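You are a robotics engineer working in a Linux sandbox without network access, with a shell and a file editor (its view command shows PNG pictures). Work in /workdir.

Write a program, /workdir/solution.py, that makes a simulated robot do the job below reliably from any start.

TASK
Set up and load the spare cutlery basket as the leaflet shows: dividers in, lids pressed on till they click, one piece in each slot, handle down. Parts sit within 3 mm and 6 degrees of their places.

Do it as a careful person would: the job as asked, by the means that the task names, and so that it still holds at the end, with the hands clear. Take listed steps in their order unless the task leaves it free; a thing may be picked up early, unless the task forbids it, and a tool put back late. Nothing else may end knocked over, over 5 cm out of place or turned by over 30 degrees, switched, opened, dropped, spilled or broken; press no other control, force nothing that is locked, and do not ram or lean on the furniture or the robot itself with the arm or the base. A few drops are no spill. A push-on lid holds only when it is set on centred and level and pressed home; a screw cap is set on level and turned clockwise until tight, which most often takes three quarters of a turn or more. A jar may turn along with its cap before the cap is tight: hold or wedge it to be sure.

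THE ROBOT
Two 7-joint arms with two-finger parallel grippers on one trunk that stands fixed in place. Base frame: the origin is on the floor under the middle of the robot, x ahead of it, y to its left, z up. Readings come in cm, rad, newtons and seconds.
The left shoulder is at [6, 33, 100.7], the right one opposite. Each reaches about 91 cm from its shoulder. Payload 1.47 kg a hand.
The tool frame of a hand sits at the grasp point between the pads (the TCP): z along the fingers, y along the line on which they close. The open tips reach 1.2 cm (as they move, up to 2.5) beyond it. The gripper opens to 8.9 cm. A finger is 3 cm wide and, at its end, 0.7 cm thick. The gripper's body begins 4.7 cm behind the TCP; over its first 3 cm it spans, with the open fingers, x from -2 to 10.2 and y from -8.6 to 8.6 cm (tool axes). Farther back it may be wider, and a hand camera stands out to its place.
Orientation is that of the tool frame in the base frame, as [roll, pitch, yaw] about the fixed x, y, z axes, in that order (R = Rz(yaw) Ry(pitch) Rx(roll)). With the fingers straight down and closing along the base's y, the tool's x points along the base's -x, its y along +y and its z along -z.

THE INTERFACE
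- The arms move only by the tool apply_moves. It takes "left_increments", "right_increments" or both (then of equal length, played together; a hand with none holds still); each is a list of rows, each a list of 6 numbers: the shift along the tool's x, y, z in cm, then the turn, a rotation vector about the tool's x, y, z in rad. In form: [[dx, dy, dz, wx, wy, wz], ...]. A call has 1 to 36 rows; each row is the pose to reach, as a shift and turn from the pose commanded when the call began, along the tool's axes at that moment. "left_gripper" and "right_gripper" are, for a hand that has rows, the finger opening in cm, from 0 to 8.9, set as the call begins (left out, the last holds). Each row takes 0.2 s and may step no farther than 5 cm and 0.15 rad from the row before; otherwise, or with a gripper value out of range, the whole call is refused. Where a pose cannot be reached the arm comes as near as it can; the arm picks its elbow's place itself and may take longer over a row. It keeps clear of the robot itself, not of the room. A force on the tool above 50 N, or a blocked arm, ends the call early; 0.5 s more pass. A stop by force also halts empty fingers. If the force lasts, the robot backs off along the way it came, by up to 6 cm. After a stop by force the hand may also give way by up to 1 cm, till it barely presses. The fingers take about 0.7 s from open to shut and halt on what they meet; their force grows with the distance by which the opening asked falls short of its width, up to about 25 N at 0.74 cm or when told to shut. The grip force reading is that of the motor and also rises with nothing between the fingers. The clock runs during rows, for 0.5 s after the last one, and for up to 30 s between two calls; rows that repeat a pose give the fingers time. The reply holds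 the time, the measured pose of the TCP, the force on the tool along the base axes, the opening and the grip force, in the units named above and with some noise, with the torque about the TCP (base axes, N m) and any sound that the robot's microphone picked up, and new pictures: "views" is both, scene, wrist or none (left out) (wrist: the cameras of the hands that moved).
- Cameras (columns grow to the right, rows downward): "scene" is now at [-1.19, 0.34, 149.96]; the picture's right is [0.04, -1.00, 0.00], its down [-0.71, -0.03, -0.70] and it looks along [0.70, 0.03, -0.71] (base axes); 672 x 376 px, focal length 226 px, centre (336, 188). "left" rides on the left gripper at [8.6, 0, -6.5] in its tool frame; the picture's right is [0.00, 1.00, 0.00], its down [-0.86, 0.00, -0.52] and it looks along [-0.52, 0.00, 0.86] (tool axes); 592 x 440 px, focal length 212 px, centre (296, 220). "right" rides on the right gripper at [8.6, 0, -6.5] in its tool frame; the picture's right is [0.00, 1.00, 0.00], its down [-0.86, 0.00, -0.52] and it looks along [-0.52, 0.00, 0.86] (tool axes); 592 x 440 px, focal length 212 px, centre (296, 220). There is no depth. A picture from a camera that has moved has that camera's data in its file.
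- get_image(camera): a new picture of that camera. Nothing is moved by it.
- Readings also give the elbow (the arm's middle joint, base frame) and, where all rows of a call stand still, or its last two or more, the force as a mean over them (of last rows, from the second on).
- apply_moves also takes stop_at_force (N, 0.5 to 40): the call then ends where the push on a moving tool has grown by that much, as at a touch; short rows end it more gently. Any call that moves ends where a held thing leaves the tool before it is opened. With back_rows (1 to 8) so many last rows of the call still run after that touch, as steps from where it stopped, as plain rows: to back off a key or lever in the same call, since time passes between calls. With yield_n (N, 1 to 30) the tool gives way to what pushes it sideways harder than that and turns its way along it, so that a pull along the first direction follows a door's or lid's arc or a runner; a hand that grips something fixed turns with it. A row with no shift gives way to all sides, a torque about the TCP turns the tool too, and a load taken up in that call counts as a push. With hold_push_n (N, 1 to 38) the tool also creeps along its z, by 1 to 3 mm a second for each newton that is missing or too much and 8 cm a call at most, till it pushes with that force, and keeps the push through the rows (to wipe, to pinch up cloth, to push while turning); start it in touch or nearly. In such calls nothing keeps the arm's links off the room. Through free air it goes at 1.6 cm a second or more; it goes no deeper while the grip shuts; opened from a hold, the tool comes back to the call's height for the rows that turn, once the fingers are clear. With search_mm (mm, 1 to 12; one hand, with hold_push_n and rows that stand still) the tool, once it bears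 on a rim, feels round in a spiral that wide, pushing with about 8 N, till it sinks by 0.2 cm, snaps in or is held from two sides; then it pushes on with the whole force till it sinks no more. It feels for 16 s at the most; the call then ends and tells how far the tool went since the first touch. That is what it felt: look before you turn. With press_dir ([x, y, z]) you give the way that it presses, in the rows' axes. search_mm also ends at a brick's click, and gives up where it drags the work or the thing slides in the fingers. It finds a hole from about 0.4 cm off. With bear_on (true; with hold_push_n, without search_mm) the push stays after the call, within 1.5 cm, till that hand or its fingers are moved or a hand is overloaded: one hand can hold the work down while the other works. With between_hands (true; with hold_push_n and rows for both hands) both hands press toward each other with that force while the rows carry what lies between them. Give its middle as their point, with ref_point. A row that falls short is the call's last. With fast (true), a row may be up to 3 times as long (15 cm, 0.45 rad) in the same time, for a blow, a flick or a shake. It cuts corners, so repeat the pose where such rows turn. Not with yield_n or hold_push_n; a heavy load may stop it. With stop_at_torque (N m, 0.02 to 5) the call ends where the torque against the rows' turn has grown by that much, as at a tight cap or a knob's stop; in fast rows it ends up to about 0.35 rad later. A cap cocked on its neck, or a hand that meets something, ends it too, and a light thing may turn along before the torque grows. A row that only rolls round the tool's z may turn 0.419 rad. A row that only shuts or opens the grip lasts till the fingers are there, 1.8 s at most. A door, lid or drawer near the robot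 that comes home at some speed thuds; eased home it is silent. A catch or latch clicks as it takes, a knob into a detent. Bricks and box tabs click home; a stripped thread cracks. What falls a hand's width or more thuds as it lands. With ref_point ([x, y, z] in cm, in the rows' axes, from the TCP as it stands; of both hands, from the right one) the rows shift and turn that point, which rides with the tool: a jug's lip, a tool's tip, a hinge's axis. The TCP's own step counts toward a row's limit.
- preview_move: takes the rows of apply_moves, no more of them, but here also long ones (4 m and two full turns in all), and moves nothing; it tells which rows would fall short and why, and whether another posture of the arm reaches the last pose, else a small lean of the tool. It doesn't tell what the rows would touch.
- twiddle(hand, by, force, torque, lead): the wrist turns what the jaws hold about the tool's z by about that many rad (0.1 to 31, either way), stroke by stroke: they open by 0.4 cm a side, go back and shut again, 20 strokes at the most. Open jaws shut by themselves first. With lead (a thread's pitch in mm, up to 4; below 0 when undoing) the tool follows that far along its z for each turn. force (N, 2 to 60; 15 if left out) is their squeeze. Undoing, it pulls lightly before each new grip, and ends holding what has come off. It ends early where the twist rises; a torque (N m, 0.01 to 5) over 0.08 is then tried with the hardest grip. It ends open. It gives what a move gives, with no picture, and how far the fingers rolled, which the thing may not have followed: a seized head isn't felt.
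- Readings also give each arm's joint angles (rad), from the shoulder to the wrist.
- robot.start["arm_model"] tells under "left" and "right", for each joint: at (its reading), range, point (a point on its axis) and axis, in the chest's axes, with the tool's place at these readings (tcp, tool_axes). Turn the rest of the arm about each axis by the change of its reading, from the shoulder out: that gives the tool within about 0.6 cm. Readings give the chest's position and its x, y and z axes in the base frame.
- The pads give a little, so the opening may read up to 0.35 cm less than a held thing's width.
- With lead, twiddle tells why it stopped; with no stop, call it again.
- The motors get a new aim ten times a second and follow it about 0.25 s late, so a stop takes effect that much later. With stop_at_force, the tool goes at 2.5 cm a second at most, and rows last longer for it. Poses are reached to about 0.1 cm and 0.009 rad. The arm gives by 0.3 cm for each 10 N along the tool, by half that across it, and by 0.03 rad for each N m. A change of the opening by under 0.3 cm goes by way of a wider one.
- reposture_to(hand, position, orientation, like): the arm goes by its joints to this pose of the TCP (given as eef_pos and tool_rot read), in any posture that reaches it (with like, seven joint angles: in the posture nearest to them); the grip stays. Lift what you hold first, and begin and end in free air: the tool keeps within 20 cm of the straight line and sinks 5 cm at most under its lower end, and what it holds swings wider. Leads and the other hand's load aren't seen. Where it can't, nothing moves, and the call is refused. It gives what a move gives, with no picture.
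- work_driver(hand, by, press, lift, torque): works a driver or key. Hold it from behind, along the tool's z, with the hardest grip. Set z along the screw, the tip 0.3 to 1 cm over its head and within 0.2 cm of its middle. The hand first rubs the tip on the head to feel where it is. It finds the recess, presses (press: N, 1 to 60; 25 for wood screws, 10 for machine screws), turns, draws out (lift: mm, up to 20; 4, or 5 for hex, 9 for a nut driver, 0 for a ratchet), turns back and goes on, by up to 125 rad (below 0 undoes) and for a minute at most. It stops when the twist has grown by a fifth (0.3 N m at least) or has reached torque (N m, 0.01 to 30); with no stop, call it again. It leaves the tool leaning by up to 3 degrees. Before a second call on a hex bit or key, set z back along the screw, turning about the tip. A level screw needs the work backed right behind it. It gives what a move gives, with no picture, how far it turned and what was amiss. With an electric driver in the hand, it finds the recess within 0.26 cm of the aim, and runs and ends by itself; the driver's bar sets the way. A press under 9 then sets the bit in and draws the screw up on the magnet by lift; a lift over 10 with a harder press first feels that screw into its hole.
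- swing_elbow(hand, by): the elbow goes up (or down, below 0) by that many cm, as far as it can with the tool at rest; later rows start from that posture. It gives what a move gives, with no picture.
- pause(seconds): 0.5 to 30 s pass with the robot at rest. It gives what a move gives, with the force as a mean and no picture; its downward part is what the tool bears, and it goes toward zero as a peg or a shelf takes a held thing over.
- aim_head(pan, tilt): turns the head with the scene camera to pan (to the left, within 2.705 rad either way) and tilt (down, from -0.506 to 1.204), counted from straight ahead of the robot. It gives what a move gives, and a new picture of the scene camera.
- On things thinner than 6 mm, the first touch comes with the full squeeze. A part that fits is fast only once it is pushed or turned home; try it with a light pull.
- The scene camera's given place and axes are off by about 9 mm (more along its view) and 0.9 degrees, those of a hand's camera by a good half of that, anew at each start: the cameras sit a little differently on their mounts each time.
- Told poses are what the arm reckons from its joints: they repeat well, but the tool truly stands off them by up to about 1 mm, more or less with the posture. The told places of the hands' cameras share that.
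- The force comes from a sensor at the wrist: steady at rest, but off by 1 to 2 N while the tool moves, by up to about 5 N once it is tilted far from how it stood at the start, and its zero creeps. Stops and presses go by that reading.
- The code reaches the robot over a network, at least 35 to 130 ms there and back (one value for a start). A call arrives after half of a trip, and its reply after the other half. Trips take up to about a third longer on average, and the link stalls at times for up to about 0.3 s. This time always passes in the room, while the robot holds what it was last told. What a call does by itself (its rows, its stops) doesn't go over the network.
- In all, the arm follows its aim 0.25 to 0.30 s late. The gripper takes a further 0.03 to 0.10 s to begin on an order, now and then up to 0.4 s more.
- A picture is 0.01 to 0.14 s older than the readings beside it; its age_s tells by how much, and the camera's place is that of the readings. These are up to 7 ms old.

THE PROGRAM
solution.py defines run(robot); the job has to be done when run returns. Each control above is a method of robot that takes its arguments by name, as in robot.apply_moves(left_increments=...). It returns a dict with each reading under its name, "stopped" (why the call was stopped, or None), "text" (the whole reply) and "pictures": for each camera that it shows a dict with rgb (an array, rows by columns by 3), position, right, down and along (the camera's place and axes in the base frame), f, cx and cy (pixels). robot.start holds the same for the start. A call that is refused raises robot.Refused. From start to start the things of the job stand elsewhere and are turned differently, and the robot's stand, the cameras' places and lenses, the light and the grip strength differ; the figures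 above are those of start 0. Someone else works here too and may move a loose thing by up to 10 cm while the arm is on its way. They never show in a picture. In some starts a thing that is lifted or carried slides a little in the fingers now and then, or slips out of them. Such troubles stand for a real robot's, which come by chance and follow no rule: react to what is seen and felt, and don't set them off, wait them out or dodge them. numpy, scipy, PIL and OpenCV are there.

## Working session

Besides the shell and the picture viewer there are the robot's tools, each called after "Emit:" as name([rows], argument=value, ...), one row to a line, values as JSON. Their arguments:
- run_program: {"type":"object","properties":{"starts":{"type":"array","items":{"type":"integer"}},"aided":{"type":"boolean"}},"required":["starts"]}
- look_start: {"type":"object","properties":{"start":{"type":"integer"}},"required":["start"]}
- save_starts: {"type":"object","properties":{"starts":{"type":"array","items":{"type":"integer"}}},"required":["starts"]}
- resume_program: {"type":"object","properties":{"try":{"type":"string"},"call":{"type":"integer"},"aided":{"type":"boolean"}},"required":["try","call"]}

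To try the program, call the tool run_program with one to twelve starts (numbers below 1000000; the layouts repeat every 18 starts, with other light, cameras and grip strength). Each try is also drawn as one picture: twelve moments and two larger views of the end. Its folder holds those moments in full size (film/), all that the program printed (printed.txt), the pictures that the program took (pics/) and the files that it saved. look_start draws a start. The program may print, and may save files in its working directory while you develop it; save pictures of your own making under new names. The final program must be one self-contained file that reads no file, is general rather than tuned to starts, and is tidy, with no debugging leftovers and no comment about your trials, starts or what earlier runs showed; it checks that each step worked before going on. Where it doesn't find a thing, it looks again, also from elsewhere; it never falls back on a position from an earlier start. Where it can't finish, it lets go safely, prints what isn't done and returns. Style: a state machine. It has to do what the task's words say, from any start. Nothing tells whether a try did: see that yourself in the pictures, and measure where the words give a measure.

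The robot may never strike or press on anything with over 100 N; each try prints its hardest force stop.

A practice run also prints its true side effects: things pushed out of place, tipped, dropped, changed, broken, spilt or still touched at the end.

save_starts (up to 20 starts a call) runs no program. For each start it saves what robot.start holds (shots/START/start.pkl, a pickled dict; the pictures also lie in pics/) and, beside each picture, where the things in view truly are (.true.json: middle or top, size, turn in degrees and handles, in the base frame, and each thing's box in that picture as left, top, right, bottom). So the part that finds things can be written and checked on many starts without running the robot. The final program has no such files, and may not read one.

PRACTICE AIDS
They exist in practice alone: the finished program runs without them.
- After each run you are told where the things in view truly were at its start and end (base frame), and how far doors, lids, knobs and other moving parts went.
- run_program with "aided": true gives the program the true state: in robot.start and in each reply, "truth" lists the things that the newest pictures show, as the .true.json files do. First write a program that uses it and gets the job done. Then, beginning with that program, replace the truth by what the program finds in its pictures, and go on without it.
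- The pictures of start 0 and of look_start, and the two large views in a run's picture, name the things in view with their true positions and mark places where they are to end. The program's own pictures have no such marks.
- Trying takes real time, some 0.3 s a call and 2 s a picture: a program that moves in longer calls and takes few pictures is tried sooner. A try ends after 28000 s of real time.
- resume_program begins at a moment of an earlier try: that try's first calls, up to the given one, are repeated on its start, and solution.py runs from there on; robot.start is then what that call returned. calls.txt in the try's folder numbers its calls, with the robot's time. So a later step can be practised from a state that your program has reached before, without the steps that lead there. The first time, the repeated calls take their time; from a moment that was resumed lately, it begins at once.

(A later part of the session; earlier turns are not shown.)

View /workdir/runs/017_start36/film.png

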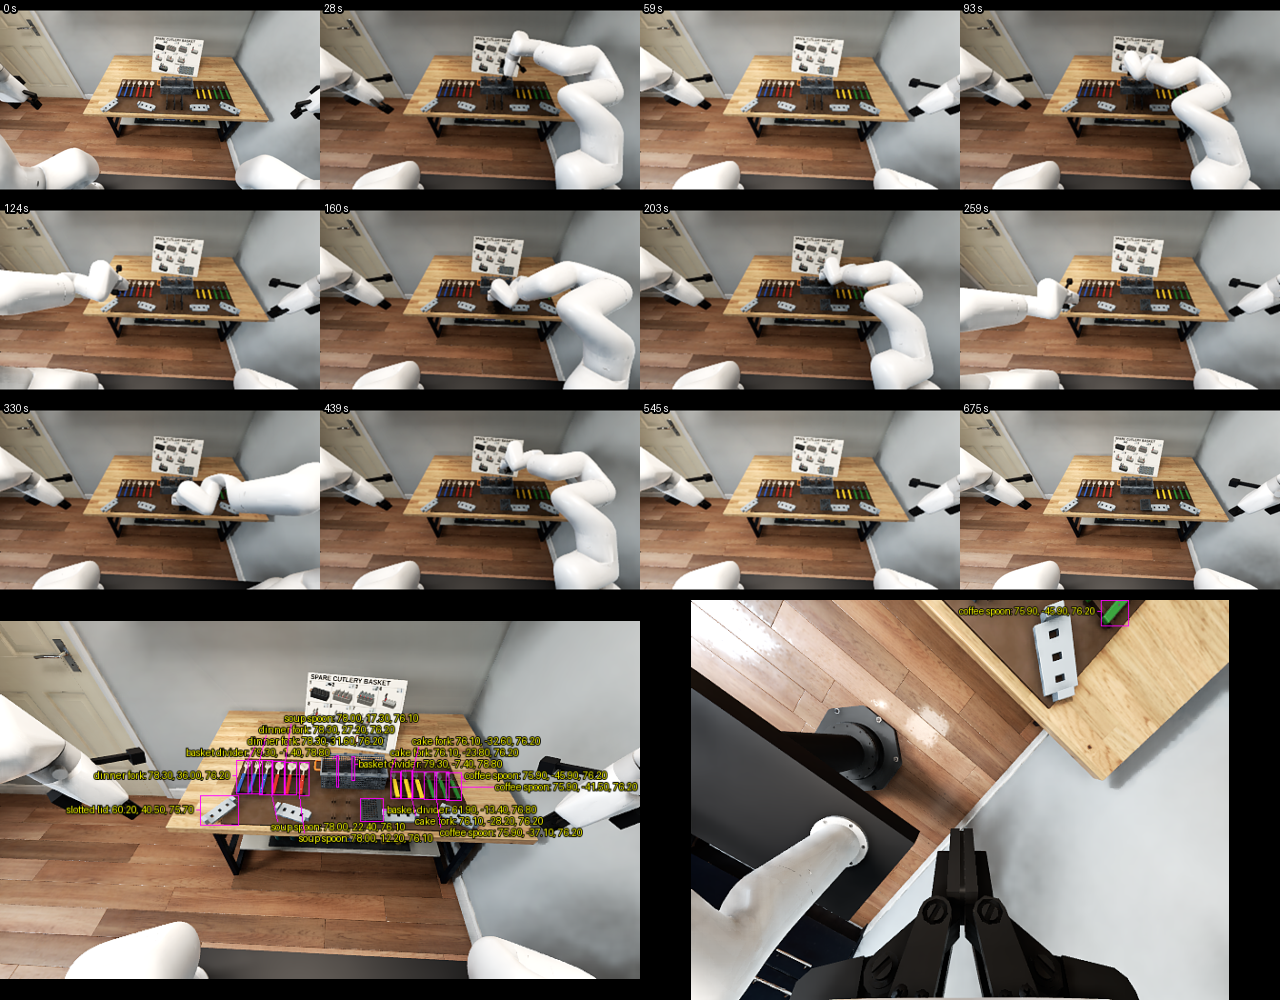

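View /workdir/runs/017_start41/film.png

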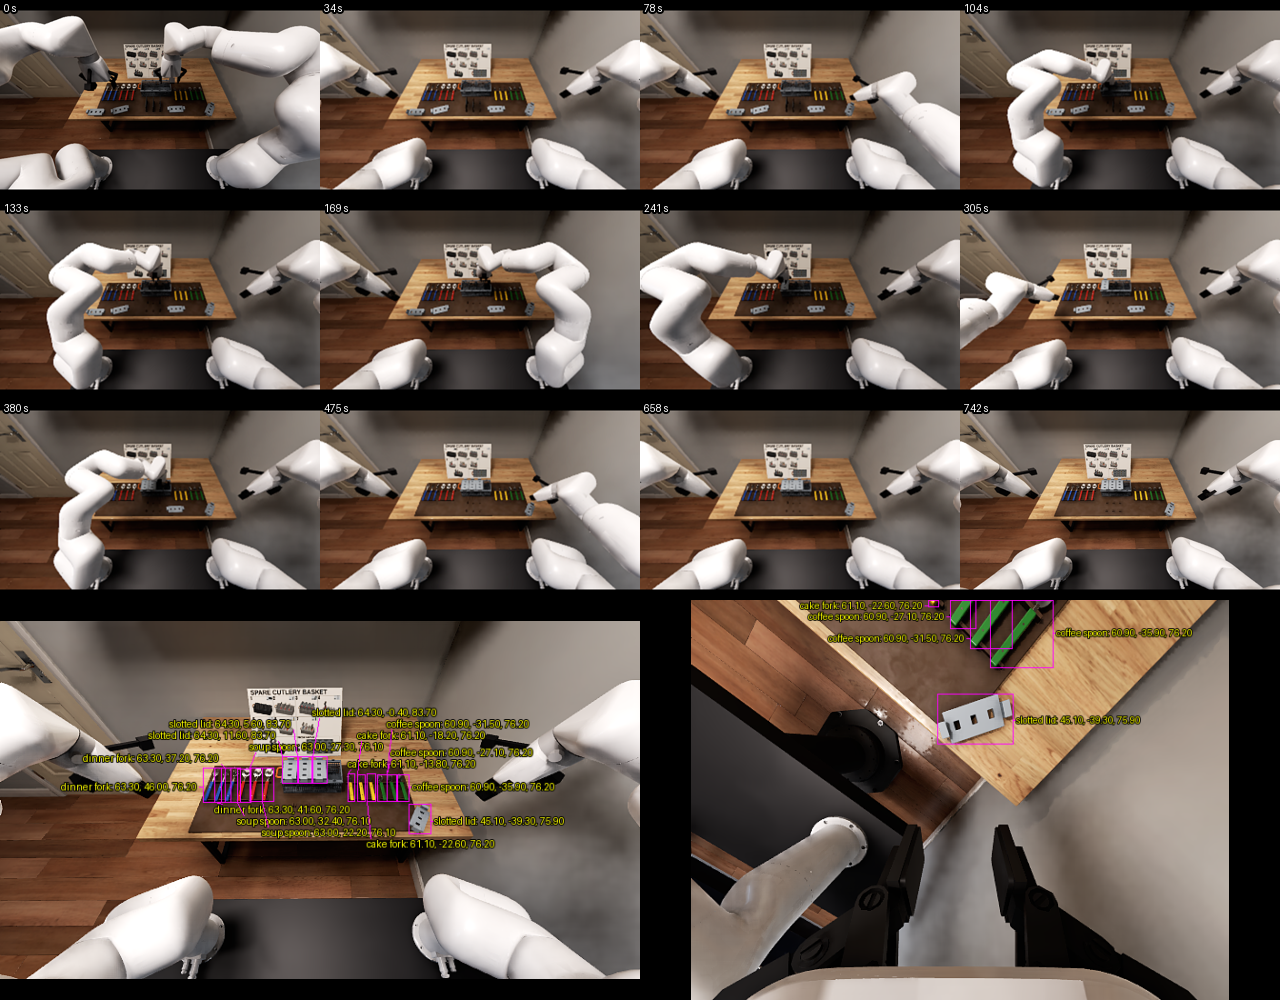

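View /workdir/runs/017_start44/film.png

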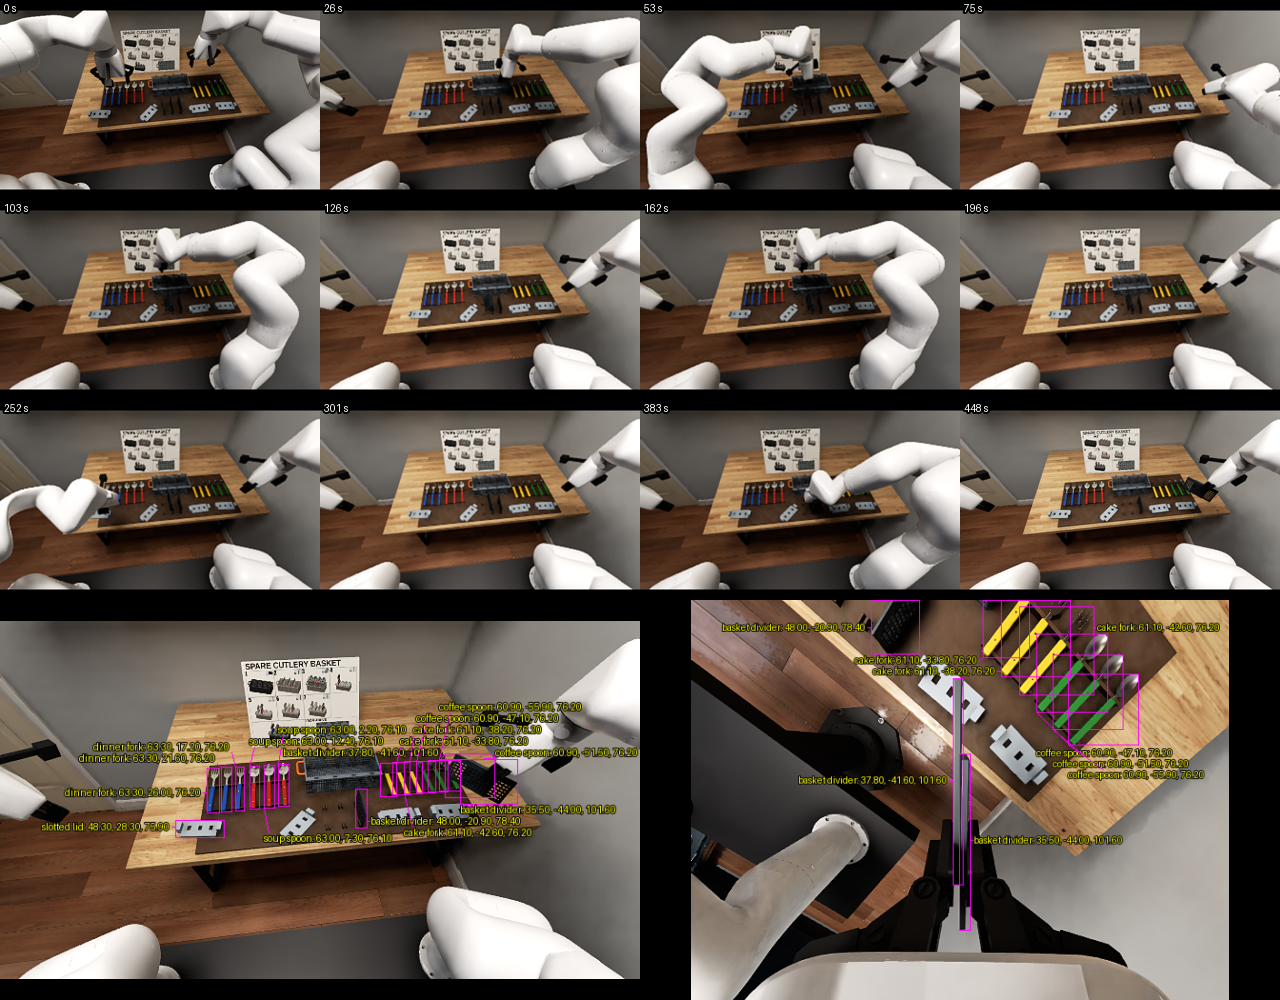

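```bash
cd /workdir && grep -n -A32 "== choose lid 4" runs/017_start41/log.txt | head -60 | cut -c1-230; echo ......; grep -A45 "== insert_divider divider 1" runs/017_start44/log.txt | head -75 | cut -c1-200
```

```text
423:== choose lid 4 (call 219, cpu 56, real 616)
424-     plan right [ 45.12 -39.41  74.29  -4.52  -1.92 148.72] (0, 0, False)
425-== pick lid 4 (call 219, cpu 57, real 616)
426-  220 t439 r app 1 [34.92, -44.25, 105.29] F [0.5, 0.2, 0.3] w 4.41 q [-0.4, -0.7, -0.1, 2.4, 0.2, 1.3, -1.2]
427-  221 t442 l rep  [34.87, 44.3, 105.32] F [0.8, 0.0, -0.8] w 2.56 q [-0.4, -0.7, -0.1, 2.4, 0.2, 1.3, -1.2]
428-  222 t444 r rep  [50.79, -43.47, 86.66] F [0.0, 0.5, -0.4] w 4.41 q [-1.2, 0.6, 1.1, 1.8, -0.4, 1.4, -2.5] the right forearm leant on something, up to 22 N stopped (right hand): the arm was blocked (forearm on something outsi
429-lid 4: the right arm was stopped: stopped (right hand): the arm was blocked (forearm on something outside); the commanded pose is now the measured one
430-== recover lid 4 (call 222, cpu 57, real 623)
431-  223 t446 r app 1 [50.77, -43.38, 86.59] F [0.1, 0.4, -0.2] w 5.61 q [-1.2, 0.6, 1.1, 1.8, -0.4, 1.4, -2.5] the right forearm leant on something, up to 15 N
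432-  224 t447 r app 5 [50.77, -43.41, 94.33] F [-0.1, 0.4, -0.9] w 5.61 q [-1.2, 0.5, 1.1, 1.7, -0.3, 1.5, -2.6] the right forearm leant on something, up to 13 N
433-== find_basket lid 4 (call 224, cpu 57, real 625)
434-  225 t448 l app 1 [34.95, 44.24, 105.32] F [0.8, 0.2, -0.7] w 0.0 q [-0.4, -0.7, -0.1, 2.4, 0.2, 1.3, -1.2]
435-  226 t451 r rep  [34.92, -44.21, 105.26] F [0.6, 0.5, 0.1] w 5.56 q [-0.4, -0.7, -0.1, 2.4, 0.2, 1.3, -1.2]
436-  227 t454 l rep  [46.17, 2.67, 104.77] F [1.5, 0.1, -0.9] w 0.0 q [0.6, -0.2, 0.1, 2.2, -0.5, 0.8, 1.0]
437-  look v0228_find_basket_l.pkl
438-     fit Assembly share 0.88 moved [ 0.51 -0.02 -0.12] [-0.15 -0.26  0.11] at [64.24  2.7  74.68] [-0.15 -0.26  0.11]
439-     fit Assembly share 0.89 moved [ 0.01 -0.02 -0.13] [-0.17 -0.26 -0.07] at [64.25  2.7  74.67] [-0.17 -0.26  0.11]
440-== inspect lid 4 (call 228, cpu 59, real 634)
441-  229 t458 r app 1 [34.97, -44.23, 105.26] F [0.6, 0.4, 0.2] w 0.0 q [-0.4, -0.7, -0.1, 2.4, 0.2, 1.3, -1.2]
442-  230 t461 l rep  [34.87, 44.28, 105.3] F [0.6, 0.2, -1.1] w 0.0 q [-0.3, -0.7, -0.1, 2.4, 0.2, 1.3, -1.2]
443-  231 t464 r rep  [64.8, -6.24, 94.31] F [0.7, 0.2, 0.5] w 0.0 q [0.5, 0.4, -0.0, 1.7, -0.2, 0.7, 0.6]
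444-  232 t470 r app 25 [64.79, -6.31, 85.36] F [0.5, 0.5, 0.4] w 0.0 q [0.5, 0.5, -0.1, 1.8, -0.2, 0.5, 0.6]
445-  233 t471 r app 4 [60.08, -6.29, 91.6] F [0.8, 0.1, 0.3] w 0.0 q [0.5, 0.3, -0.0, 1.9, -0.2, 0.6, 0.7]
446-== search lid 4 (call 233, cpu 59, real 649)
447-  234 t475 r rep  [39.69, -32.5, 96.77] F [1.3, 0.5, 0.7] w 0.0 q [-0.3, -0.8, 0.2, 2.8, 0.7, 0.8, -1.2]
448-  look v0235_search_r.pkl
449-  236 t478 r rep  [34.88, -44.29, 105.36] F [0.7, 0.1, 0.2] w 0.0 q [-0.4, -0.7, -0.1, 2.4, 0.2, 1.3, -1.2]
450-  237 t481 l rep  [39.09, 2.78, 96.78] F [1.8, 0.1, -0.8] w 0.0 q [0.7, -0.3, 0.2, 2.5, -0.6, 0.7, 1.3]
451-  look v0238_search_l.pkl
452-  239 t486 l rep  [40.08, 38.1, 96.86] F [1.5, -0.2, -1.5] w 0.0 q [-0.3, -0.7, -0.0, 2.8, 0.6, 0.8, -1.3]
453-  look v0240_search_l.pkl
454-     loose dinner fork [53.36 46.12 76.2   0.    0.    0.48]
455-     loose dinner fork [53.36 41.78 76.19  0.01  0.    0.06]
--
467:== choose lid 4 (call 240, cpu 63, real 670)
468-     plan right [ 45.1  -39.41  74.26  -4.36  -2.02 148.69] (0, 0, False)
469-== pick lid 4 (call 240, cpu 63, real 670)
470-  241 t489 r app 1 [34.92, -44.24, 105.31] F [0.5, 0.1, 0.2] w 4.37 q [-0.4, -0.7, -0.1, 2.4, 0.2, 1.3, -1.2]
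471-  242 t490 l rep  [34.94, 44.23, 105.28] F [0.4, 0.0, -1.0] w 0.0 q [-0.4, -0.7, -0.1, 2.4, 0.2, 1.3, -1.2]
472-  243 t493 r rep  [50.85, -43.35, 86.64] F [-0.2, 0.2, -0.5] w 4.37 q [-1.2, 0.6, 1.1, 1.8, -0.4, 1.4, -2.6] the right forearm leant on something, up to 20 N stopped (right hand): the arm was blocked (forearm on something outs
473-lid 4: the right arm was stopped: stopped (right hand): the arm was blocked (forearm on something outside); the commanded pose is now the measured one
474-== recover lid 4 (call 243, cpu 64, real 676)
475-  244 t494 r app 1 [50.78, -43.42, 86.64] F [-0.2, 0.4, -0.1] w 5.56 q [-1.2, 0.6, 1.1, 1.8, -0.4, 1.4, -2.5] the right forearm leant on something, up to 20 N
476-  245 t496 r app 5 [50.74, -43.57, 94.28] F [-0.1, 0.8, -0.3] w 5.56 q [-1.2, 0.5, 1.1, 1.7, -0.3, 1.5, -2.6] the right forearm leant on something, up to 18 N
477-== find_basket lid 4 (call 245, cpu 64, real 678)
478-  246 t498 r rep  [34.85, -44.26, 105.29] F [0.8, -0.1, -0.1] w 5.56 q [-0.4, -0.7, -0.1, 2.4, 0.2, 1.3, -1.2]
479-  247 t502 l rep  [46.18, 2.64, 104.78] F [1.5, -0.3, -1.1] w 0.0 q [0.6, -0.2, 0.1, 2.2, -0.5, 0.8, 1.0]
480-  look v0248_find_basket_l.pkl
481-     fit Assembly share 0.85 moved [ 0.5  -0.03 -0.11] [-0.11 -0.16  0.09] at [64.24  2.68 74.69] [-0.11 -0.16  0.09]
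482-     fit Assembly share 0.26 moved [ 1.57  0.41 -1.55] [-0.63  0.41  0.8 ] at [ 65.59 -36.79  73.25] [ -0.63   0.42 -87.2 ]
483-     fit Assembly share 0.85 moved [ 0.01 -0.03 -0.12] [-0.12 -0.16 -0.03] at [64.24  2.68 74.68] [-0.12 -0.16  0.09]
484-== inspect lid 4 (call 248, cpu 67, real 689)
485-  249 t506 r app 1 [34.91, -44.28, 105.3] F [0.6, 0.6, 0.2] w 0.0 q [-0.4, -0.7, -0.1, 2.4, 0.2, 1.3, -1.2]
486-  250 t510 l rep  [34.88, 44.26, 105.34] F [0.8, 0.2, -0.9] w 0.0 q [-0.4, -0.7, -0.1, 2.4, 0.2, 1.3, -1.2]
487-  251 t514 r rep  [64.83, -6.43, 94.39] F [0.9, 0.4, 0.6] w 0.0 q [0.5, 0.4, -0.0, 1.7, -0.2, 0.8, 0.6]
488-  252 t520 r app 26 [64.84, -6.21, 85.35] F [1.0, 0.2, 0.5] w 0.0 q [0.5, 0.5, -0.1, 1.8, -0.2, 0.5, 0.6]
489-  253 t522 r app 4 [60.12, -6.28, 91.56] F [0.8, 0.3, 0.5] w 0.0 q [0.5, 0.3, -0.1, 1.9, -0.2, 0.6, 0.7]
490-== search lid 4 (call 253, cpu 67, real 704)
491-  254 t525 r rep  [39.6, -32.53, 96.82] F [1.5, 0.6, 0.7] w 0.0 q [-0.3, -0.8, 0.2, 2.8, 0.7, 0.8, -1.2]
492-  look v0255_search_r.pkl
......
== insert_divider divider 1 (call 39, cpu 20, real 136)
  40 t91 r rep  [45.95, -11.41, 92.12] F [-0.4, -0.4, 0.7] w 0.4 q [0.5, -0.1, 0.1, 2.4, -0.2, 0.7, 0.7]
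  look v0041_insert_divider_r.pkl
     T basket divider [46.7, -11.4, 88.4] -90.0 0 [84.8, 92.1]
     T basket divider [48.0, -15.5, 78.4] -90.0 0 [74.8, 82.1]
     T basket divider [48.0, -20.7, 78.4] -90.0 0 [74.8, 82.1]
     HELD divider truth - model [ 0.1   0.   -0.01] truth -90.0 0 model [ 0.09 -0.18  0.14]
     fit divider share 0.88 moved [-0.06  0.02 -0.07] [-0.   -0.03  0.14] at [ 46.55 -11.38  84.7 ] [ 0.09 -0.21  0.27]
  42 t94 r app 7 [62.61, -11.36, 91.99] F [-0.1, -0.2, 0.5] w 0.0 q [0.4, 0.3, 0.0, 1.8, -0.1, 0.8, 0.5] heard: thud stopped in row 7 (right hand): the held thing left the tool; the commanded pose is 
divider 1: the part slipped out of the fingers
== recover divider 1 (call 42, cpu 20, real 142)
  43 t94 r app 1 [62.59, -11.44, 92.01] F [-0.2, -0.4, 0.5] w 1.2 q [0.4, 0.3, 0.0, 1.8, -0.1, 0.8, 0.5]
  44 t96 r app 3 [62.54, -11.45, 94.54] F [-0.1, -0.5, 0.7] w 1.2 q [0.4, 0.3, 0.0, 1.8, -0.1, 0.8, 0.5]
== find_basket divider 1 (call 44, cpu 20, real 145)
  45 t97 r app 1 [62.54, -11.45, 94.53] F [-0.2, -0.5, 0.5] w 0.0 q [0.4, 0.3, 0.0, 1.8, -0.1, 0.8, 0.5]
  46 t99 r rep  [45.96, -17.43, 104.8] F [-0.5, -1.1, 1.4] w 0.0 q [0.3, -0.5, 0.1, 2.5, -0.2, 0.7, 0.6]
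  look v0047_find_basket_r.pkl
     fit Assembly share 0.94 moved [ 0.19  0.04 -0.08] [-0.13 -0.06  0.11] at [ 63.99 -17.37  74.72] [-0.13 -0.06  0.11]
     fit Assembly share 0.35 moved [ 0.94  1.47 -1.72] [ 0.32  1.77 -0.06] at [ 76.49 -14.64  73.08] [ 0.32  1.77 -0.05]
     fit Assembly share 0.30 moved [ 0.97  0.66 -0.51] [-0.68  0.39 -1.9 ] at [ 65.39 -56.05  74.29] [ -0.68   0.38 -89.9 ]
     fit Assembly share 0.94 moved [-0.06  0.04 -0.08] [-0.13 -0.06  0.05] at [ 63.99 -17.37  74.72] [-0.13 -0.06  0.11]
== inspect divider 1 (call 47, cpu 23, real 153)
  48 t103 r rep  [64.55, -11.31, 93.3] F [-0.3, -0.6, 1.1] w 0.0 q [0.4, 0.3, -0.0, 1.8, -0.2, 0.7, 0.5]
  49 t109 r app 25 [64.6, -11.35, 84.3] F [-0.2, -0.5, 1.1] w 0.0 q [0.4, 0.5, -0.0, 1.9, -0.2, 0.5, 0.6]
  50 t110 r app 4 [59.85, -11.35, 90.6] F [-0.2, -0.7, 0.9] w 0.0 q [0.4, 0.2, -0.0, 2.0, -0.2, 0.6, 0.6]
== search divider 1 (call 50, cpu 23, real 165)
  51 t113 r rep  [39.07, -50.21, 96.8] F [-0.6, -0.9, 1.5] w 0.0 q [-0.5, -0.6, -0.1, 2.8, 0.4, 0.6, -0.9]
  look v0052_search_r.pkl
  53 t120 r rep  [39.3, -17.18, 96.75] F [-0.5, -1.2, 1.5] w 0.0 q [0.6, -0.7, -0.1, 2.8, -0.6, 0.6, 0.9]
  look v0054_search_r.pkl
  55 t126 r rep  [34.88, -44.24, 105.3] F [0.0, -0.6, 0.5] w 0.0 q [-0.4, -0.7, -0.1, 2.4, 0.2, 1.3, -1.2]
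  56 t130 l rep  [39.53, 15.74, 96.8] F [0.2, -0.1, 0.2] w 0.0 q [0.5, -0.6, 0.1, 2.8, -0.4, 0.6, 0.9]
  look v0057_search_l.pkl
     loose lid [48.28 28.45 74.72 -0.3  -0.55 84.3 ]
     loose dinner fork [53.46 26.06 76.2   0.    0.01  0.61]
     loose dinner fork [53.52 21.71 76.19  0.01  0.    0.41]
     loose dinner fork [53.5  17.36 76.19  0.01  0.   -0.24]
     loose soup spoon [53.49 12.55 76.2  -0.01  0.   -0.49]
     loose soup spoon [53.53  7.35 76.19 -0.01  0.   -0.06]
     loose soup spoon [53.55  2.28 76.2  -0.    0.01 -0.39]
     loose lid [ 45.46  -1.37  74.71   0.54   1.18 135.83]
     loose divider [ 47.92 -15.95  74.78   0.     0.06   0.45]
     loose divider [ 47.93 -20.65  74.79   0.     0.04   0.19]
     loose lid [ 45.4  -32.91  74.88   0.08  -0.74  92.13]
     loose cake fork [ 53.38 -33.66  76.2    0.     0.     0.41]
     loose cake fork [ 53.38 -38.01  76.19   0.     0.     0.12]
```

```bash
cd /workdir && cat dev/lib.py dev/vm.py dev/restore.py && grep -h "leant\|blocked" runs/01[5-7]*/log.txt runs/01[5-6]*/printed.txt 2>/dev/null | cut -c1-200 | sort | uniq | head -20; grep -c "leant" runs/01[4-7]*/log.txt runs/01[4-6]*/printed.txt | grep -v ":0"
```

```text
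import sys,glob,pickle,os,json,time
sys.path.insert(0,'/workdir/dev')
for f in sorted(glob.glob('/workdir/src/*.py')): exec(compile(open(f).read(),f,'exec'))
from PIL import Image, ImageDraw
np.set_printoptions(suppress=True,linewidth=200,precision=3)
def stack(ims,out,c=1):
    w=max(i.width for i in ims);h=max(i.height for i in ims)
    W=Image.new('RGB',(w*c,h*((len(ims)+c-1)//c)))
    for k,i in enumerate(ims): W.paste(i,((k%c)*w,(k//c)*h))
    W.save(out)
def load(f): return pickle.load(open(glob.glob(f)[0],'rb'))
def tool_of(r,h): return pose_of(r[h+'_eef_pos'],Rotation.from_euler('xyz',r[h+'_tool_rot']).as_matrix())
def old_view(f,corr=np.eye(4)):
    d=load(f); h=d['cam']; return View(d,pose_of(*d[h+'_pose']),d[h+'_w'],corr)
def new_view(f,corr=None):
    d=load(f); v=View(d['picture'],d['tool'],d['opening'],d['correction'] if corr is None else corr); v.d=d; return v
def show(p): return np.round(np.r_[p[:3,3],Rotation.from_matrix(p[:3,:3]).as_euler('xyz',degrees=True)],2)
def draw(view,items,scale=1,crop=None,label='',screens=()):
    im=Image.fromarray(view.rgb.astype(np.uint8)).resize((592*scale,440*scale),Image.BICUBIC); dr=ImageDraw.Draw(im)
    for pose,shape in items:
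        e=shape.edges(placed(inverse(pose),view.camera[:3,3])); uv=(view.project(placed(pose,e.points))+.5)*scale
        for u,v in uv: dr.rectangle([u-.5,v-.5,u+.5,v+.5],fill=(255,0,255))
        P,px,n,_=match_edges(view,view.camera,pose,shape,screens,1.3)
        for u,v in (px+.5)*scale: dr.rectangle([u-.5,v-.5,u+.5,v+.5],fill=(0,255,0))
    if crop: im=im.crop(tuple(int(c*scale) for c in crop))
    ImageDraw.Draw(im).text((3,3),label,fill=(255,255,0)); return im
def linkages(i=6):
    s=load(f'/workdir/shots/{i}/start.pkl'); ch=pose_of(s['chest position'],np.transpose(s['chest axes']))
    return {h:Linkage(s['arm_model'][h],ch) for h in ('left','right')}
from lib import *
import argparse
ap=argparse.ArgumentParser(); ap.add_argument('files',nargs='+'); ap.add_argument('-c',type=int,default=3); ap.add_argument('-s',type=float,default=1); ap.add_argument('--crop')
a=ap.parse_args(); ims=[]
for f in a.files:
    im=Image.fromarray(load(f)['picture']['rgb'])
    if a.crop: im=im.crop(tuple(map(int,a.crop.split(','))))
    im=im.resize((int(im.width*a.s),int(im.height*a.s)),Image.BICUBIC); ImageDraw.Draw(im).text((3,3),f[5:],fill=(255,255,0)); ims.append(im)
stack(ims,'/workdir/tmp/a.png',min(a.c,len(ims)))
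"""A Job on the stand-in robot, restored from a saved state."""
from fake import *
_K={'basket':BASKET,'divider':DIVIDER,'lid':LID,**{p.name:p for p in PIECES}}
def unpack(o,job):
    t=o[0]
    if t=='K': return _K[o[1]]
    if t=='P':
        for p in job.bench.loose:
            if p.kind.name==o[1] and np.array_equal(p.pose,o[2]): return p
        return Part(_K[o[1]],o[2])
    if t=='S': return next(s for s in STEPS if s.label==o[1])
    if t=='B': return Box(o[1],o[2])
    if t=='A': return job.arms[o[1]=='right']
    if t=='N': return Plan(*[unpack(x,job) for x in o[1]])
    if t=='T': return G[o[1]](o[2])
    if t=='L': return [unpack(x,job) for x in o[1]]
    return o[1]
def restore(f,verbose=True,**qs):
    d=load(f); R=FakeRobot(verbose)
    if 'readings' in d: R.r.update(d['readings'])
    for h,(q,w) in qs.items(): R.setp(h,R.L[h].forward(np.array([q]))[0][0],q); R.r[h+'_gripper_width']=w
    R.start=dict(R.r); job=Job(R)
    for k,v in d['bench'].items(): setattr(job.bench,k,unpack(v,job))
    for k,v in d['job'].items(): setattr(job,k,unpack(v,job))
    for a,s in zip(job.arms,d['arms']):
        for k,v in s.items(): setattr(a,k,unpack(v,job))
    return R,job
  222 t444 r rep  [50.79, -43.47, 86.66] F [0.0, 0.5, -0.4] w 4.41 q [-1.2, 0.6, 1.1, 1.8, -0.4, 1.4, -2.5] the right forearm leant on something, up to 22 N stopped (right hand): the arm was blocked (
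  223 t446 r app 1 [50.77, -43.38, 86.59] F [0.1, 0.4, -0.2] w 5.61 q [-1.2, 0.6, 1.1, 1.8, -0.4, 1.4, -2.5] the right forearm leant on something, up to 15 N
  224 t447 r app 5 [50.77, -43.41, 94.33] F [-0.1, 0.4, -0.9] w 5.61 q [-1.2, 0.5, 1.1, 1.7, -0.3, 1.5, -2.6] the right forearm leant on something, up to 13 N
  243 t493 r rep  [50.85, -43.35, 86.64] F [-0.2, 0.2, -0.5] w 4.37 q [-1.2, 0.6, 1.1, 1.8, -0.4, 1.4, -2.6] the right forearm leant on something, up to 20 N stopped (right hand): the arm was blocked 
  244 t494 r app 1 [50.78, -43.42, 86.64] F [-0.2, 0.4, -0.1] w 5.56 q [-1.2, 0.6, 1.1, 1.8, -0.4, 1.4, -2.5] the right forearm leant on something, up to 20 N
  245 t496 r app 5 [50.74, -43.57, 94.28] F [-0.1, 0.8, -0.3] w 5.56 q [-1.2, 0.5, 1.1, 1.7, -0.3, 1.5, -2.6] the right forearm leant on something, up to 18 N
  263 t543 r rep  [50.84, -43.49, 86.61] F [0.2, 0.3, -0.2] w 4.41 q [-1.2, 0.6, 1.1, 1.8, -0.4, 1.4, -2.5] the right forearm leant on something, up to 38 N stopped (right hand): the arm was blocked (
  264 t544 r app 1 [50.81, -43.41, 86.59] F [0.3, 0.4, -0.2] w 5.65 q [-1.2, 0.6, 1.1, 1.8, -0.4, 1.4, -2.5] the right forearm leant on something, up to 10 N
  265 t546 r app 5 [50.8, -43.53, 94.37] F [0.1, 0.8, -0.5] w 5.65 q [-1.2, 0.5, 1.1, 1.7, -0.3, 1.5, -2.6] the right forearm leant on something, up to 23 N
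  283 t592 r rep  [50.89, -43.51, 86.71] F [-0.2, 0.3, -0.3] w 4.37 q [-1.2, 0.6, 1.1, 1.8, -0.4, 1.4, -2.5] the right forearm leant on something, up to 14 N stopped (right hand): the arm was blocked 
  284 t593 r app 1 [50.97, -43.41, 86.73] F [0.1, 0.5, -0.2] w 5.56 q [-1.2, 0.6, 1.1, 1.8, -0.4, 1.4, -2.5] the right forearm leant on something, up to 10 N
  285 t594 r app 5 [51.01, -43.54, 94.39] F [0.2, 0.4, -0.5] w 5.56 q [-1.2, 0.5, 1.1, 1.7, -0.3, 1.5, -2.6] the right forearm leant on something, up to 15 N
  303 t642 r rep  [50.88, -43.53, 86.68] F [0.0, 0.4, -0.3] w 4.43 q [-1.2, 0.6, 1.1, 1.8, -0.4, 1.4, -2.6] the right forearm leant on something, up to 30 N stopped (right hand): the arm was blocked (
  304 t642 r app 1 [50.84, -43.51, 86.55] F [0.1, 0.5, -0.2] w 5.65 q [-1.2, 0.6, 1.1, 1.8, -0.4, 1.4, -2.6] the right forearm leant on something, up to 11 N
  305 t644 r app 5 [50.86, -43.51, 94.35] F [0.0, 0.1, -0.2] w 5.65 q [-1.2, 0.5, 1.1, 1.7, -0.3, 1.5, -2.6] the right forearm leant on something, up to 9 N
  323 t692 r rep  [50.82, -43.47, 86.61] F [0.1, 0.1, -0.2] w 4.41 q [-1.2, 0.6, 1.1, 1.8, -0.4, 1.4, -2.6] the right forearm leant on something, up to 24 N stopped (right hand): the arm was blocked (
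  324 t693 r app 1 [50.91, -43.46, 86.67] F [-0.1, 0.1, -0.4] w 5.61 q [-1.2, 0.6, 1.1, 1.8, -0.4, 1.4, -2.6] the right forearm leant on something, up to 9 N
  325 t695 r app 5 [50.89, -43.52, 94.36] F [0.3, 0.4, -0.2] w 5.61 q [-1.2, 0.5, 1.1, 1.7, -0.3, 1.5, -2.6] the right forearm leant on something, up to 13 N
  343 t740 r rep  [50.71, -43.48, 86.62] F [0.0, 0.6, 0.1] w 4.41 q [-1.2, 0.6, 1.1, 1.8, -0.4, 1.4, -2.5] the right forearm leant on something, up to 30 N stopped (right hand): the arm was blocked (f
  344 t742 r rep  [34.83, -44.31, 105.3] F [0.1, 0.3, 0.6] w 4.41 q [-0.4, -0.7, -0.1, 2.4, 0.2, 1.3, -1.2] the right forearm leant on something, up to 9 N
runs/017_start41/log.txt:20
```

```bash
cd /workdir && grep -v "^     T \|  loose" runs/017_start45/log.txt | sed -n 48,125p | sed 's/ q \[[^]]*\]//' | cut -c1-170; grep "T basket div" runs/017_start45/log.txt | sort | uniq -c | head -20
```

```text
  36 t81 l app 1 [57.44, 4.75, 82.11] F [0.2, 0.6, 0.7] w 0.39
  37 t83 l app 5 [57.49, 4.67, 88.16] F [0.0, 0.3, 0.9] w 0.0 stopped in row 5 (left hand): the held thing left the tool; the commanded pose is now the measured one
divider 1: the part slipped out of the fingers
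== recover divider 1 (call 37, cpu 19, real 128)
  38 t84 l app 1 [57.5, 4.67, 88.16] F [-0.1, 0.4, 0.8] w 1.2
  39 t86 l app 5 [57.48, 4.61, 94.5] F [-0.2, 0.2, 0.2] w 1.2
== find_basket divider 1 (call 39, cpu 19, real 131)
  40 t89 l rep  [34.91, 44.26, 105.24] F [0.1, 0.0, -0.1] w 1.2
  41 t92 r rep  [56.17, -2.36, 104.8] F [-0.2, 0.6, 0.9] w 0.0
  look v0042_find_basket_r.pkl
     fit Assembly share 0.98 moved [ 0.07  0.05 -0.08] [ 0.    0.35 -0.14] at [73.99 -2.36 74.72] [ 0.    0.35 -0.14]
     fit Assembly share 0.63 moved [-0.13 -0.17 -0.24] [ 0.    0.18 -0.12] at [74.11 -5.24 74.56] [  0.     0.18 179.88]
     fit Assembly share 0.57 moved [ 0.37  0.13 -0.17] [ 0.08  0.12 -0.09] at [74.06  2.98 74.63] [ 0.08  0.12 -0.09]
     fit Assembly share 0.98 moved [-0.18  0.05 -0.09] [-0.    0.35 -0.07] at [73.99 -2.36 74.71] [-0.    0.35 -0.15]
== inspect divider 1 (call 42, cpu 22, real 146)
  43 t96 l app 1 [34.92, 44.27, 105.34] F [0.1, -0.1, 0.1] w 0.0
  44 t99 r rep  [34.92, -44.31, 105.3] F [0.3, -0.7, 0.6] w 0.0
  45 t103 l rep  [74.6, 3.74, 93.28] F [-0.1, -0.1, 0.4] w 0.0
  46 t109 l app 25 [74.59, 3.6, 84.37] F [-0.3, 0.3, 0.3] w 0.0
  47 t111 l app 4 [69.85, 3.7, 90.63] F [0.0, 0.3, 0.6] w 0.0
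== search divider 1 (call 47, cpu 22, real 164)
  48 t113 l rep  [49.17, 31.37, 96.81] F [-0.1, -0.1, 0.1] w 0.0
  look v0049_search_l.pkl
  50 t120 l rep  [34.96, 44.29, 105.3] F [0.0, -0.2, 0.1] w 0.0
  51 t123 r rep  [48.72, -1.67, 96.73] F [-0.1, -0.1, 1.1] w 0.0
  look v0052_search_r.pkl
  53 t128 r rep  [48.34, -34.72, 96.84] F [-0.2, 0.7, 1.2] w 0.0
  look v0054_search_r.pkl
== choose divider 1 (call 54, cpu 33, real 199)
     plan left [57.73  4.45 74.8  -0.    0.01 -0.1 ] (0, 0, False)
== pick divider 1 (call 54, cpu 33, real 200)
  55 t133 l app 1 [34.96, 44.29, 105.3] F [-0.3, 0.3, 0.4] w 2.39
  56 t136 r rep  [34.93, -44.28, 105.33] F [0.3, -0.3, 0.4] w 0.0
  57 t139 l rep  [57.09, 4.42, 91.12] F [-0.4, 0.3, 0.6] w 2.39
  look v0058_pick_l.pkl
     fit divider share 0.83 moved [ 0.  -0.1 -0. ] [0.   0.   0.05] at [57.88 -0.44 74.8 ] [0.   0.   0.05]
     fit divider share 0.58 moved [ 0.09 -0.11 -0.  ] [0.   0.   0.08] at [59.17  4.5  74.8 ] [0.   0.   0.08]
     fit divider share 0.92 moved [ 0.07  0.03 -0.02] [-0.   -0.08  0.32] at [57.8   4.48 74.78] [-0.   -0.08  0.22]
  59 t141 l app 4 [57.18, 4.52, 85.13] F [-0.6, 0.0, 0.5] w 2.39
  60 t143 l app 9 [57.25, 4.46, 82.17] F [-0.1, 0.2, 0.5] w 2.39
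  61 t144 l app 1 [57.29, 4.67, 82.14] F [-0.3, 2.7, 1.1] w 0.39
  62 t146 l app 6 [57.09, 4.29, 88.23] F [-0.3, 0.7, 0.2] w 0.39
== insert_divider divider 1 (call 62, cpu 34, real 223)
  63 t147 l rep  [55.86, 3.74, 92.02] F [-0.3, 0.7, 0.4] w 0.39
  look v0064_insert_divider_l.pkl
     HELD divider truth - model [-0.09 -0.04  0.12] truth -90.0 1 model [ 0.09 -0.01 -0.26]
     fit divider share 0.77 moved [-0.05 -0.05  0.06] [ 0.    0.07 -0.3 ] at [56.44  3.7  84.68] [ 0.09  0.06 -0.57]
  65 t150 l app 7 [73.47, 3.71, 92.04] F [-0.5, 0.1, 0.1] w 0.39
  look v0066_insert_divider_l.pkl
     HELD divider truth - model [-0.06  0.04 -0.55] truth -90.0 0 model [-0.09  0.05  0.02]
     fit Assembly share 1.00 moved [ 0.28 -0.    0.03] [-0.02  0.03  0.04] at [74.31 -2.37 74.83] [-0.02  0.03 -0.11]
  67 t151 l app 3 [73.76, 3.68, 90.58] F [-0.3, 0.3, 0.2] w 0.39
  68 t154 l app 13 [73.78, 3.69, 88.89] F [-0.3, 0.2, 0.5] w 0.39
  69 t158 l app 20 [73.77, 3.68, 83.1] F [-0.6, 0.4, 1.1] w 0.39 stopped in row 18 (left hand): the force on the tool changed by as much as was asked; the commanded pose 
divider 1: the divider sticks half way
== recover divider 1 (call 69, cpu 35, real 246)
  70 t159 l app 1 [73.77, 3.68, 83.11] F [-0.6, 0.4, 0.9] w 0.39
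  71 t161 l app 7 [73.76, 3.63, 94.05] F [-0.7, 0.4, 0.0] w 0.39
== find_basket divider 1 (call 71, cpu 35, real 254)
  72 t163 l rep  [56.26, -2.41, 104.82] F [-0.6, 0.4, 0.7] w 0.39
  look v0073_find_basket_l.pkl
     fit Assembly share 0.80 moved [ 0.14  0.04 -0.06] [ 0.13  0.06 -0.2 ] at [74.19 -2.3  74.74] [ 0.13  0.06 -0.2 ]
     fit Assembly share 0.53 moved [0.13 0.22 0.04] [ 0.09 -0.09 -0.5 ] at [74.2   3.12 74.84] [ 0.09 -0.09 -0.5 ]
     fit Assembly share 0.80 moved [-0.11  0.04 -0.06] [ 0.13  0.06 -0.09] at [74.19 -2.3  74.74] [ 0.13  0.06 -0.2 ]
== insert_divider divider 1 (call 73, cpu 37, real 260)
  74 t166 l rep  [56.1, 3.73, 92.03] F [-0.5, 0.7, 0.1] w 0.39
  look v0075_insert_divider_l.pkl
     HELD divider truth - model [-0.1   0.13 -0.65] truth -90.0 0 model [-0.2  -0.23 -0.13]
     fit divider share 0.57 moved [ 0.02  0.13 -0.01] [-0.    0.01 -0.38] at [56.74  3.79 84.69] [-0.2  -0.23 -0.51]
  76 t168 l app 7 [73.64, 3.6, 91.98] F [-0.5, 0.2, 0.4] w 0.39
  look v0077_insert_divider_l.pkl
     HELD divider truth - model [-0.15 -0.1  -0.48] truth -90.0 0 model [ 0.2   0.06 -0.4 ]
     fit Assembly share 1.00 moved [ 0.12 -0.04  0.01] [ 0.    0.02 -0.03] at [74.31 -2.37 74.81] [ 0.    0.02 -0.22]
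  78 t170 l app 3 [73.74, 3.61, 90.51] F [-0.6, 0.1, 0.4] w 0.39
  79 t173 l app 13 [73.68, 3.54, 88.85] F [-0.5, 0.8, 0.2] w 0.39
  80 t177 l app 20 [73.72, 3.47, 83.11] F [-0.8, 0.5, 1.2] w 0.39 stopped in row 17 (left hand): the force on the tool changed by as much as was asked; the commanded pose
divider 1: the divider sticks half way
== recover divider 1 (call 80, cpu 37, real 288)
      1      T basket divider [56.4, 3.7, 88.4] -90.0 1 [84.7, 92.1]
      1      T basket divider [56.6, 2.5, 87.1] -88.0 0 [83.5, 90.8]
      1      T basket divider [56.6, 3.4, 87.7] -89.0 0 [84.1, 91.4]
      1      T basket divider [56.6, 3.8, 87.7] -90.0 0 [84.1, 91.4]
      1      T basket divider [56.7, 2.8, 87.2] -88.0 0 [83.5, 90.8]
      1      T basket divider [56.7, 3.2, 87.7] -89.0 0 [84.0, 91.4]
      1      T basket divider [57.8, 4.6, 78.5] -90.0 2 [74.8, 82.1]
      8      T basket divider [58.0, -0.5, 78.4] -90.0 0 [74.8, 82.1]
      8      T basket divider [58.0, -5.7, 78.4] -90.0 0 [74.8, 82.1]
      1      T basket divider [58.0, 4.7, 78.4] -90.0 0 [74.8, 82.1]
      1      T basket divider [74.0, 2.9, 87.0] -88.0 0 [83.4, 90.7]
      1      T basket divider [74.0, 3.7, 87.8] -90.0 0 [84.1, 91.4]
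      1      T basket divider [74.1, 3.1, 87.1] -88.0 0 [83.4, 90.8]
      1      T basket divider [74.1, 3.4, 87.8] -89.0 0 [84.1, 91.4]
      1      T basket divider [74.1, 3.6, 87.8] -90.0 0 [84.1, 91.4]
      1      T basket divider [74.2, 3.3, 87.2] -89.0 0 [83.5, 90.9]
```

```bash
cd /workdir && grep -h "calibration" runs/017*/log.txt | cut -c1-170; grep -A14 "== pick lid 1" runs/017_start39/log.txt | head -16 | sed 's/ q \[[^]]*\]//' | cut -c1-170; grep -B3 -A12 "== pick divider 2" runs/017_start38/log.txt | head -14 | sed 's/ q \[[^]]*\]//' | cut -c1-170; ls runs/017_start39/v00[0-2]*; python3 dev/vm.py $(ls runs/017_start39/v00*calibrate_l.pkl | head -4) $(ls runs/017_start39/v*pick*.pkl | sed -n 4p) runs/017_start38/v0048*.pkl -c 3
```

```text
     calibration [-0.08 -0.1   0.43 -0.61 -0.09  0.13] basket [79.1  -7.35 74.8  -0.    0.    0.08] share 0.73 4
     calibration [-0.36  0.26  0.92 -0.42 -0.21 -0.3 ] basket [79.06 -7.32 74.8  -0.    0.   -0.22] share 0.88 3
     calibration [-0.33 -0.23  0.88  0.11 -0.49  0.27] basket [69.11 -2.36 74.8   0.    0.   -0.07] share 0.92 4
     calibration [ 0.09  0.28  0.01  0.12  0.58 -0.04] basket [69.14 -2.49 74.8  -0.    0.   -0.14] share 0.94 4
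     calibration [ 0.01  0.3  -0.67 -0.31 -0.91 -0.27] basket [64.16  2.58 74.8   0.    0.   -0.22] share 0.88 4
     calibration [-0.01 -0.67  0.6  -0.38  0.43  0.48] basket [64.12  2.66 74.8  -0.    0.    0.09] share 0.93 4
     calibration [ 0.3  -0.01 -0.57 -0.22  0.18  0.35] basket [ 64.15 -12.28  74.8    0.     0.    -0.15] share 0.81 4
     calibration [ 0.12  0.47  0.31 -1.83 -0.49 -1.98] basket [ 63.47 -12.3   74.8   -0.     0.     1.63] share 0.49 4
     calibration [-0.81  0.17  0.98 -0.52 -0.06 -0.08] basket [ 64.04 -13.34  74.81   0.    -0.    -0.34] share 0.38 4
     calibration [ 0.15  0.46  0.32 -1.92 -0.59 -1.9 ] basket [ 63.45 -12.31  74.8   -0.     0.     1.53] share 0.53 4
     calibration [-0.11  0.12 -0.12  0.35 -0.12  0.15] basket [79.17 -7.34 74.8  -0.    0.    0.08] share 0.92 4
     calibration [ 0.28  0.14 -0.44  0.28 -0.04  0.15] basket [79.01 -7.28 74.8   0.    0.   -0.1 ] share 0.96 3
     calibration [ 0.14  0.26 -0.1   0.23 -0.02 -0.23] basket [64.1   2.58 74.8   0.    0.   -0.  ] share 0.80 4
     calibration [ 0.49  0.06 -0.14  0.11 -0.38 -0.53] basket [64.06  2.74 74.8  -0.    0.    0.12] share 0.96 4
     calibration [-0.36  0.09  0.94 -0.07 -0.58 -0.16] basket [59.23 -7.47 74.79  0.    0.   -0.17] share 0.89 4
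     calibration [-0.09 -0.17 -0.36  0.1   0.62  0.1 ] basket [58.94 -7.31 74.8  -0.    0.   -0.02] share 0.93 4
     calibration [-0.02 -0.06 -0.42 -0.01 -0.41 -0.24] basket [69.02 -7.22 74.8   0.    0.   -0.02] share 0.82 4
     calibration [-0.76  0.3   0.83 -2.25  1.33 -0.2 ] basket [69.12 -8.   74.79 -0.   -0.    0.24] share 0.34 4
     calibration [-0.76  0.33  0.82 -2.18  1.29  0.01] basket [69.07 -8.01 74.79 -0.   -0.    0.06] share 0.34 4
     calibration [ 0.26  0.69 -2.02 -0.43  0.55  0.16] basket [69.07 -7.38 74.8   0.    0.   -0.12] share 0.90 4
     calibration [-0.04  0.37 -0.35 -0.19 -0.1  -0.61] basket [ 64.07 -17.35  74.8    0.     0.    -0.06] share 0.93 4
     calibration [ 0.5  -0.33 -0.72 -0.54  0.14  0.21] basket [ 64.04 -17.4   74.8   -0.     0.     0.06] share 0.93 4
     calibration [ 0.49 -0.02 -0.93  0.42  0.26 -0.6 ] basket [74.03 -2.31 74.8  -0.    0.   -0.12] share 0.86 4
     calibration [ 0.04  0.23 -0.14  0.57  0.41  0.5 ] basket [74.21 -2.41 74.8  -0.    0.   -0.08] share 0.92 4
     calibration [-0.22 -0.03  0.03 -0.43 -0.59  0.15] basket [ 64.09 -12.34  74.8   -0.     0.     0.11] share 0.89 4
     calibration [ 0.32 -0.32  0.22  0.09  0.23  0.35] basket [ 64.01 -12.57  74.8   -0.     0.    -0.07] share 0.95 4
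     calibration [-0.47  0.14  0.32  0.18  0.04 -0.63] basket [ 64.2  -12.37  74.81   0.     0.    -0.3 ] share 0.87 4
     calibration [-0.28  0.29  0.09 -0.1   0.08  0.23] basket [ 64.29 -12.4   74.8   -0.     0.    -0.09] share 0.89 4
== pick lid 1 (call 107, cpu 35, real 352)
  108 t225 r app 1 [63.61, -18.18, 90.26] F [0.1, 0.4, 0.1] w 4.39
  109 t228 r rep  [44.63, 18.1, 86.32] F [0.2, 0.2, 0.0] w 4.39
  look v0110_pick_r.pkl
     T slotted lid [45.5, 25.0, 75.9] 3.0 0 [74.8, 77.0]
     fit lid share 0.89 moved [-0.05  0.01  0.09] [-0.33  0.32  2.86] at [45.5  25.06 74.89] [-0.33  0.33 92.86]
     fit lid share 0.23 moved [-0.21  0.12  1.52] [-1.97 -1.67 -1.64] at [43.91 24.96 74.81] [-1.6   1.78 92.98]
lid 1: the lid is not where it was
== recover lid 1 (call 110, cpu 35, real 357)
  111 t229 r app 1 [44.67, 18.05, 86.33] F [-0.1, 0.2, 0.1] w 5.59
  112 t231 r app 5 [44.67, 18.01, 94.23] F [-0.2, -0.2, -0.1] w 5.59
== find_basket lid 1 (call 112, cpu 35, real 359)
  113 t232 r app 1 [44.66, 18.02, 94.25] F [-0.1, 0.0, -0.1] w 0.0
  114 t235 r rep  [46.25, -12.15, 104.79] F [0.3, 1.0, 0.6] w 0.0
  look v0115_find_basket_r.pkl
--
     fit divider share 0.97 moved [ 0.06  0.02 -0.06] [-0.    0.19 -0.16] at [64.3   8.63 75.16] [-0.    0.19 -0.22]
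== choose divider 2 (call 47, cpu 20, real 177)
     plan left [48.    4.58 74.78  0.    0.03  0.14] (0, 0, False)
== pick divider 2 (call 47, cpu 20, real 177)
  48 t108 l rep  [47.31, 4.59, 91.16] F [0.0, -0.3, 0.1] w 2.4
  look v0049_pick_l.pkl
     T basket divider [48.0, 4.5, 78.4] -90.0 0 [74.8, 82.1]
     T basket divider [48.0, -0.7, 78.4] -90.0 0 [74.8, 82.1]
     fit divider share 0.98 moved [-0.08 -0.07 -0.  ] [0.   0.   0.23] at [47.92 -0.59 74.8 ] [0.   0.   0.23]
     fit divider share 1.00 moved [-0.05  0.01 -0.01] [-0.   -0.06 -0.14] at [47.95  4.59 74.77] [ 0.   -0.06 -0.  ]
divider 2: the divider is not where it was
== recover divider 2 (call 49, cpu 21, real 182)
  50 t110 l app 1 [47.38, 4.61, 91.14] F [0.0, -0.3, -0.3] w 3.6
  51 t111 l app 3 [47.37, 4.56, 94.41] F [0.1, -0.3, 0.0] w 3.6
runs/017_start39/v0004_find_basket_r.pkl
runs/017_start39/v0006_calibrate_r.pkl
runs/017_start39/v0009_calibrate_r.pkl
runs/017_start39/v0011_calibrate_r.pkl
runs/017_start39/v0013_calibrate_r.pkl
runs/017_start39/v0017_calibrate_l.pkl
runs/017_start39/v0019_calibrate_l.pkl
runs/017_start39/v0021_calibrate_l.pkl
runs/017_start39/v0023_calibrate_l.pkl
runs/017_start39/v0027_find_basket_r.pklTraceback (most recent call last):
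  File "/workdir/dev/vm.py", line 6, in <module>
    im=Image.fromarray(load(f)['picture']['rgb'])
                       ~~~~^^^
  File "/workdir/dev/lib.py", line 11, in load
    def load(f): return pickle.load(open(glob.glob(f)[0],'rb'))
                                         ~~~~~~~~~~~~^^^
IndexError: list index out of range
```

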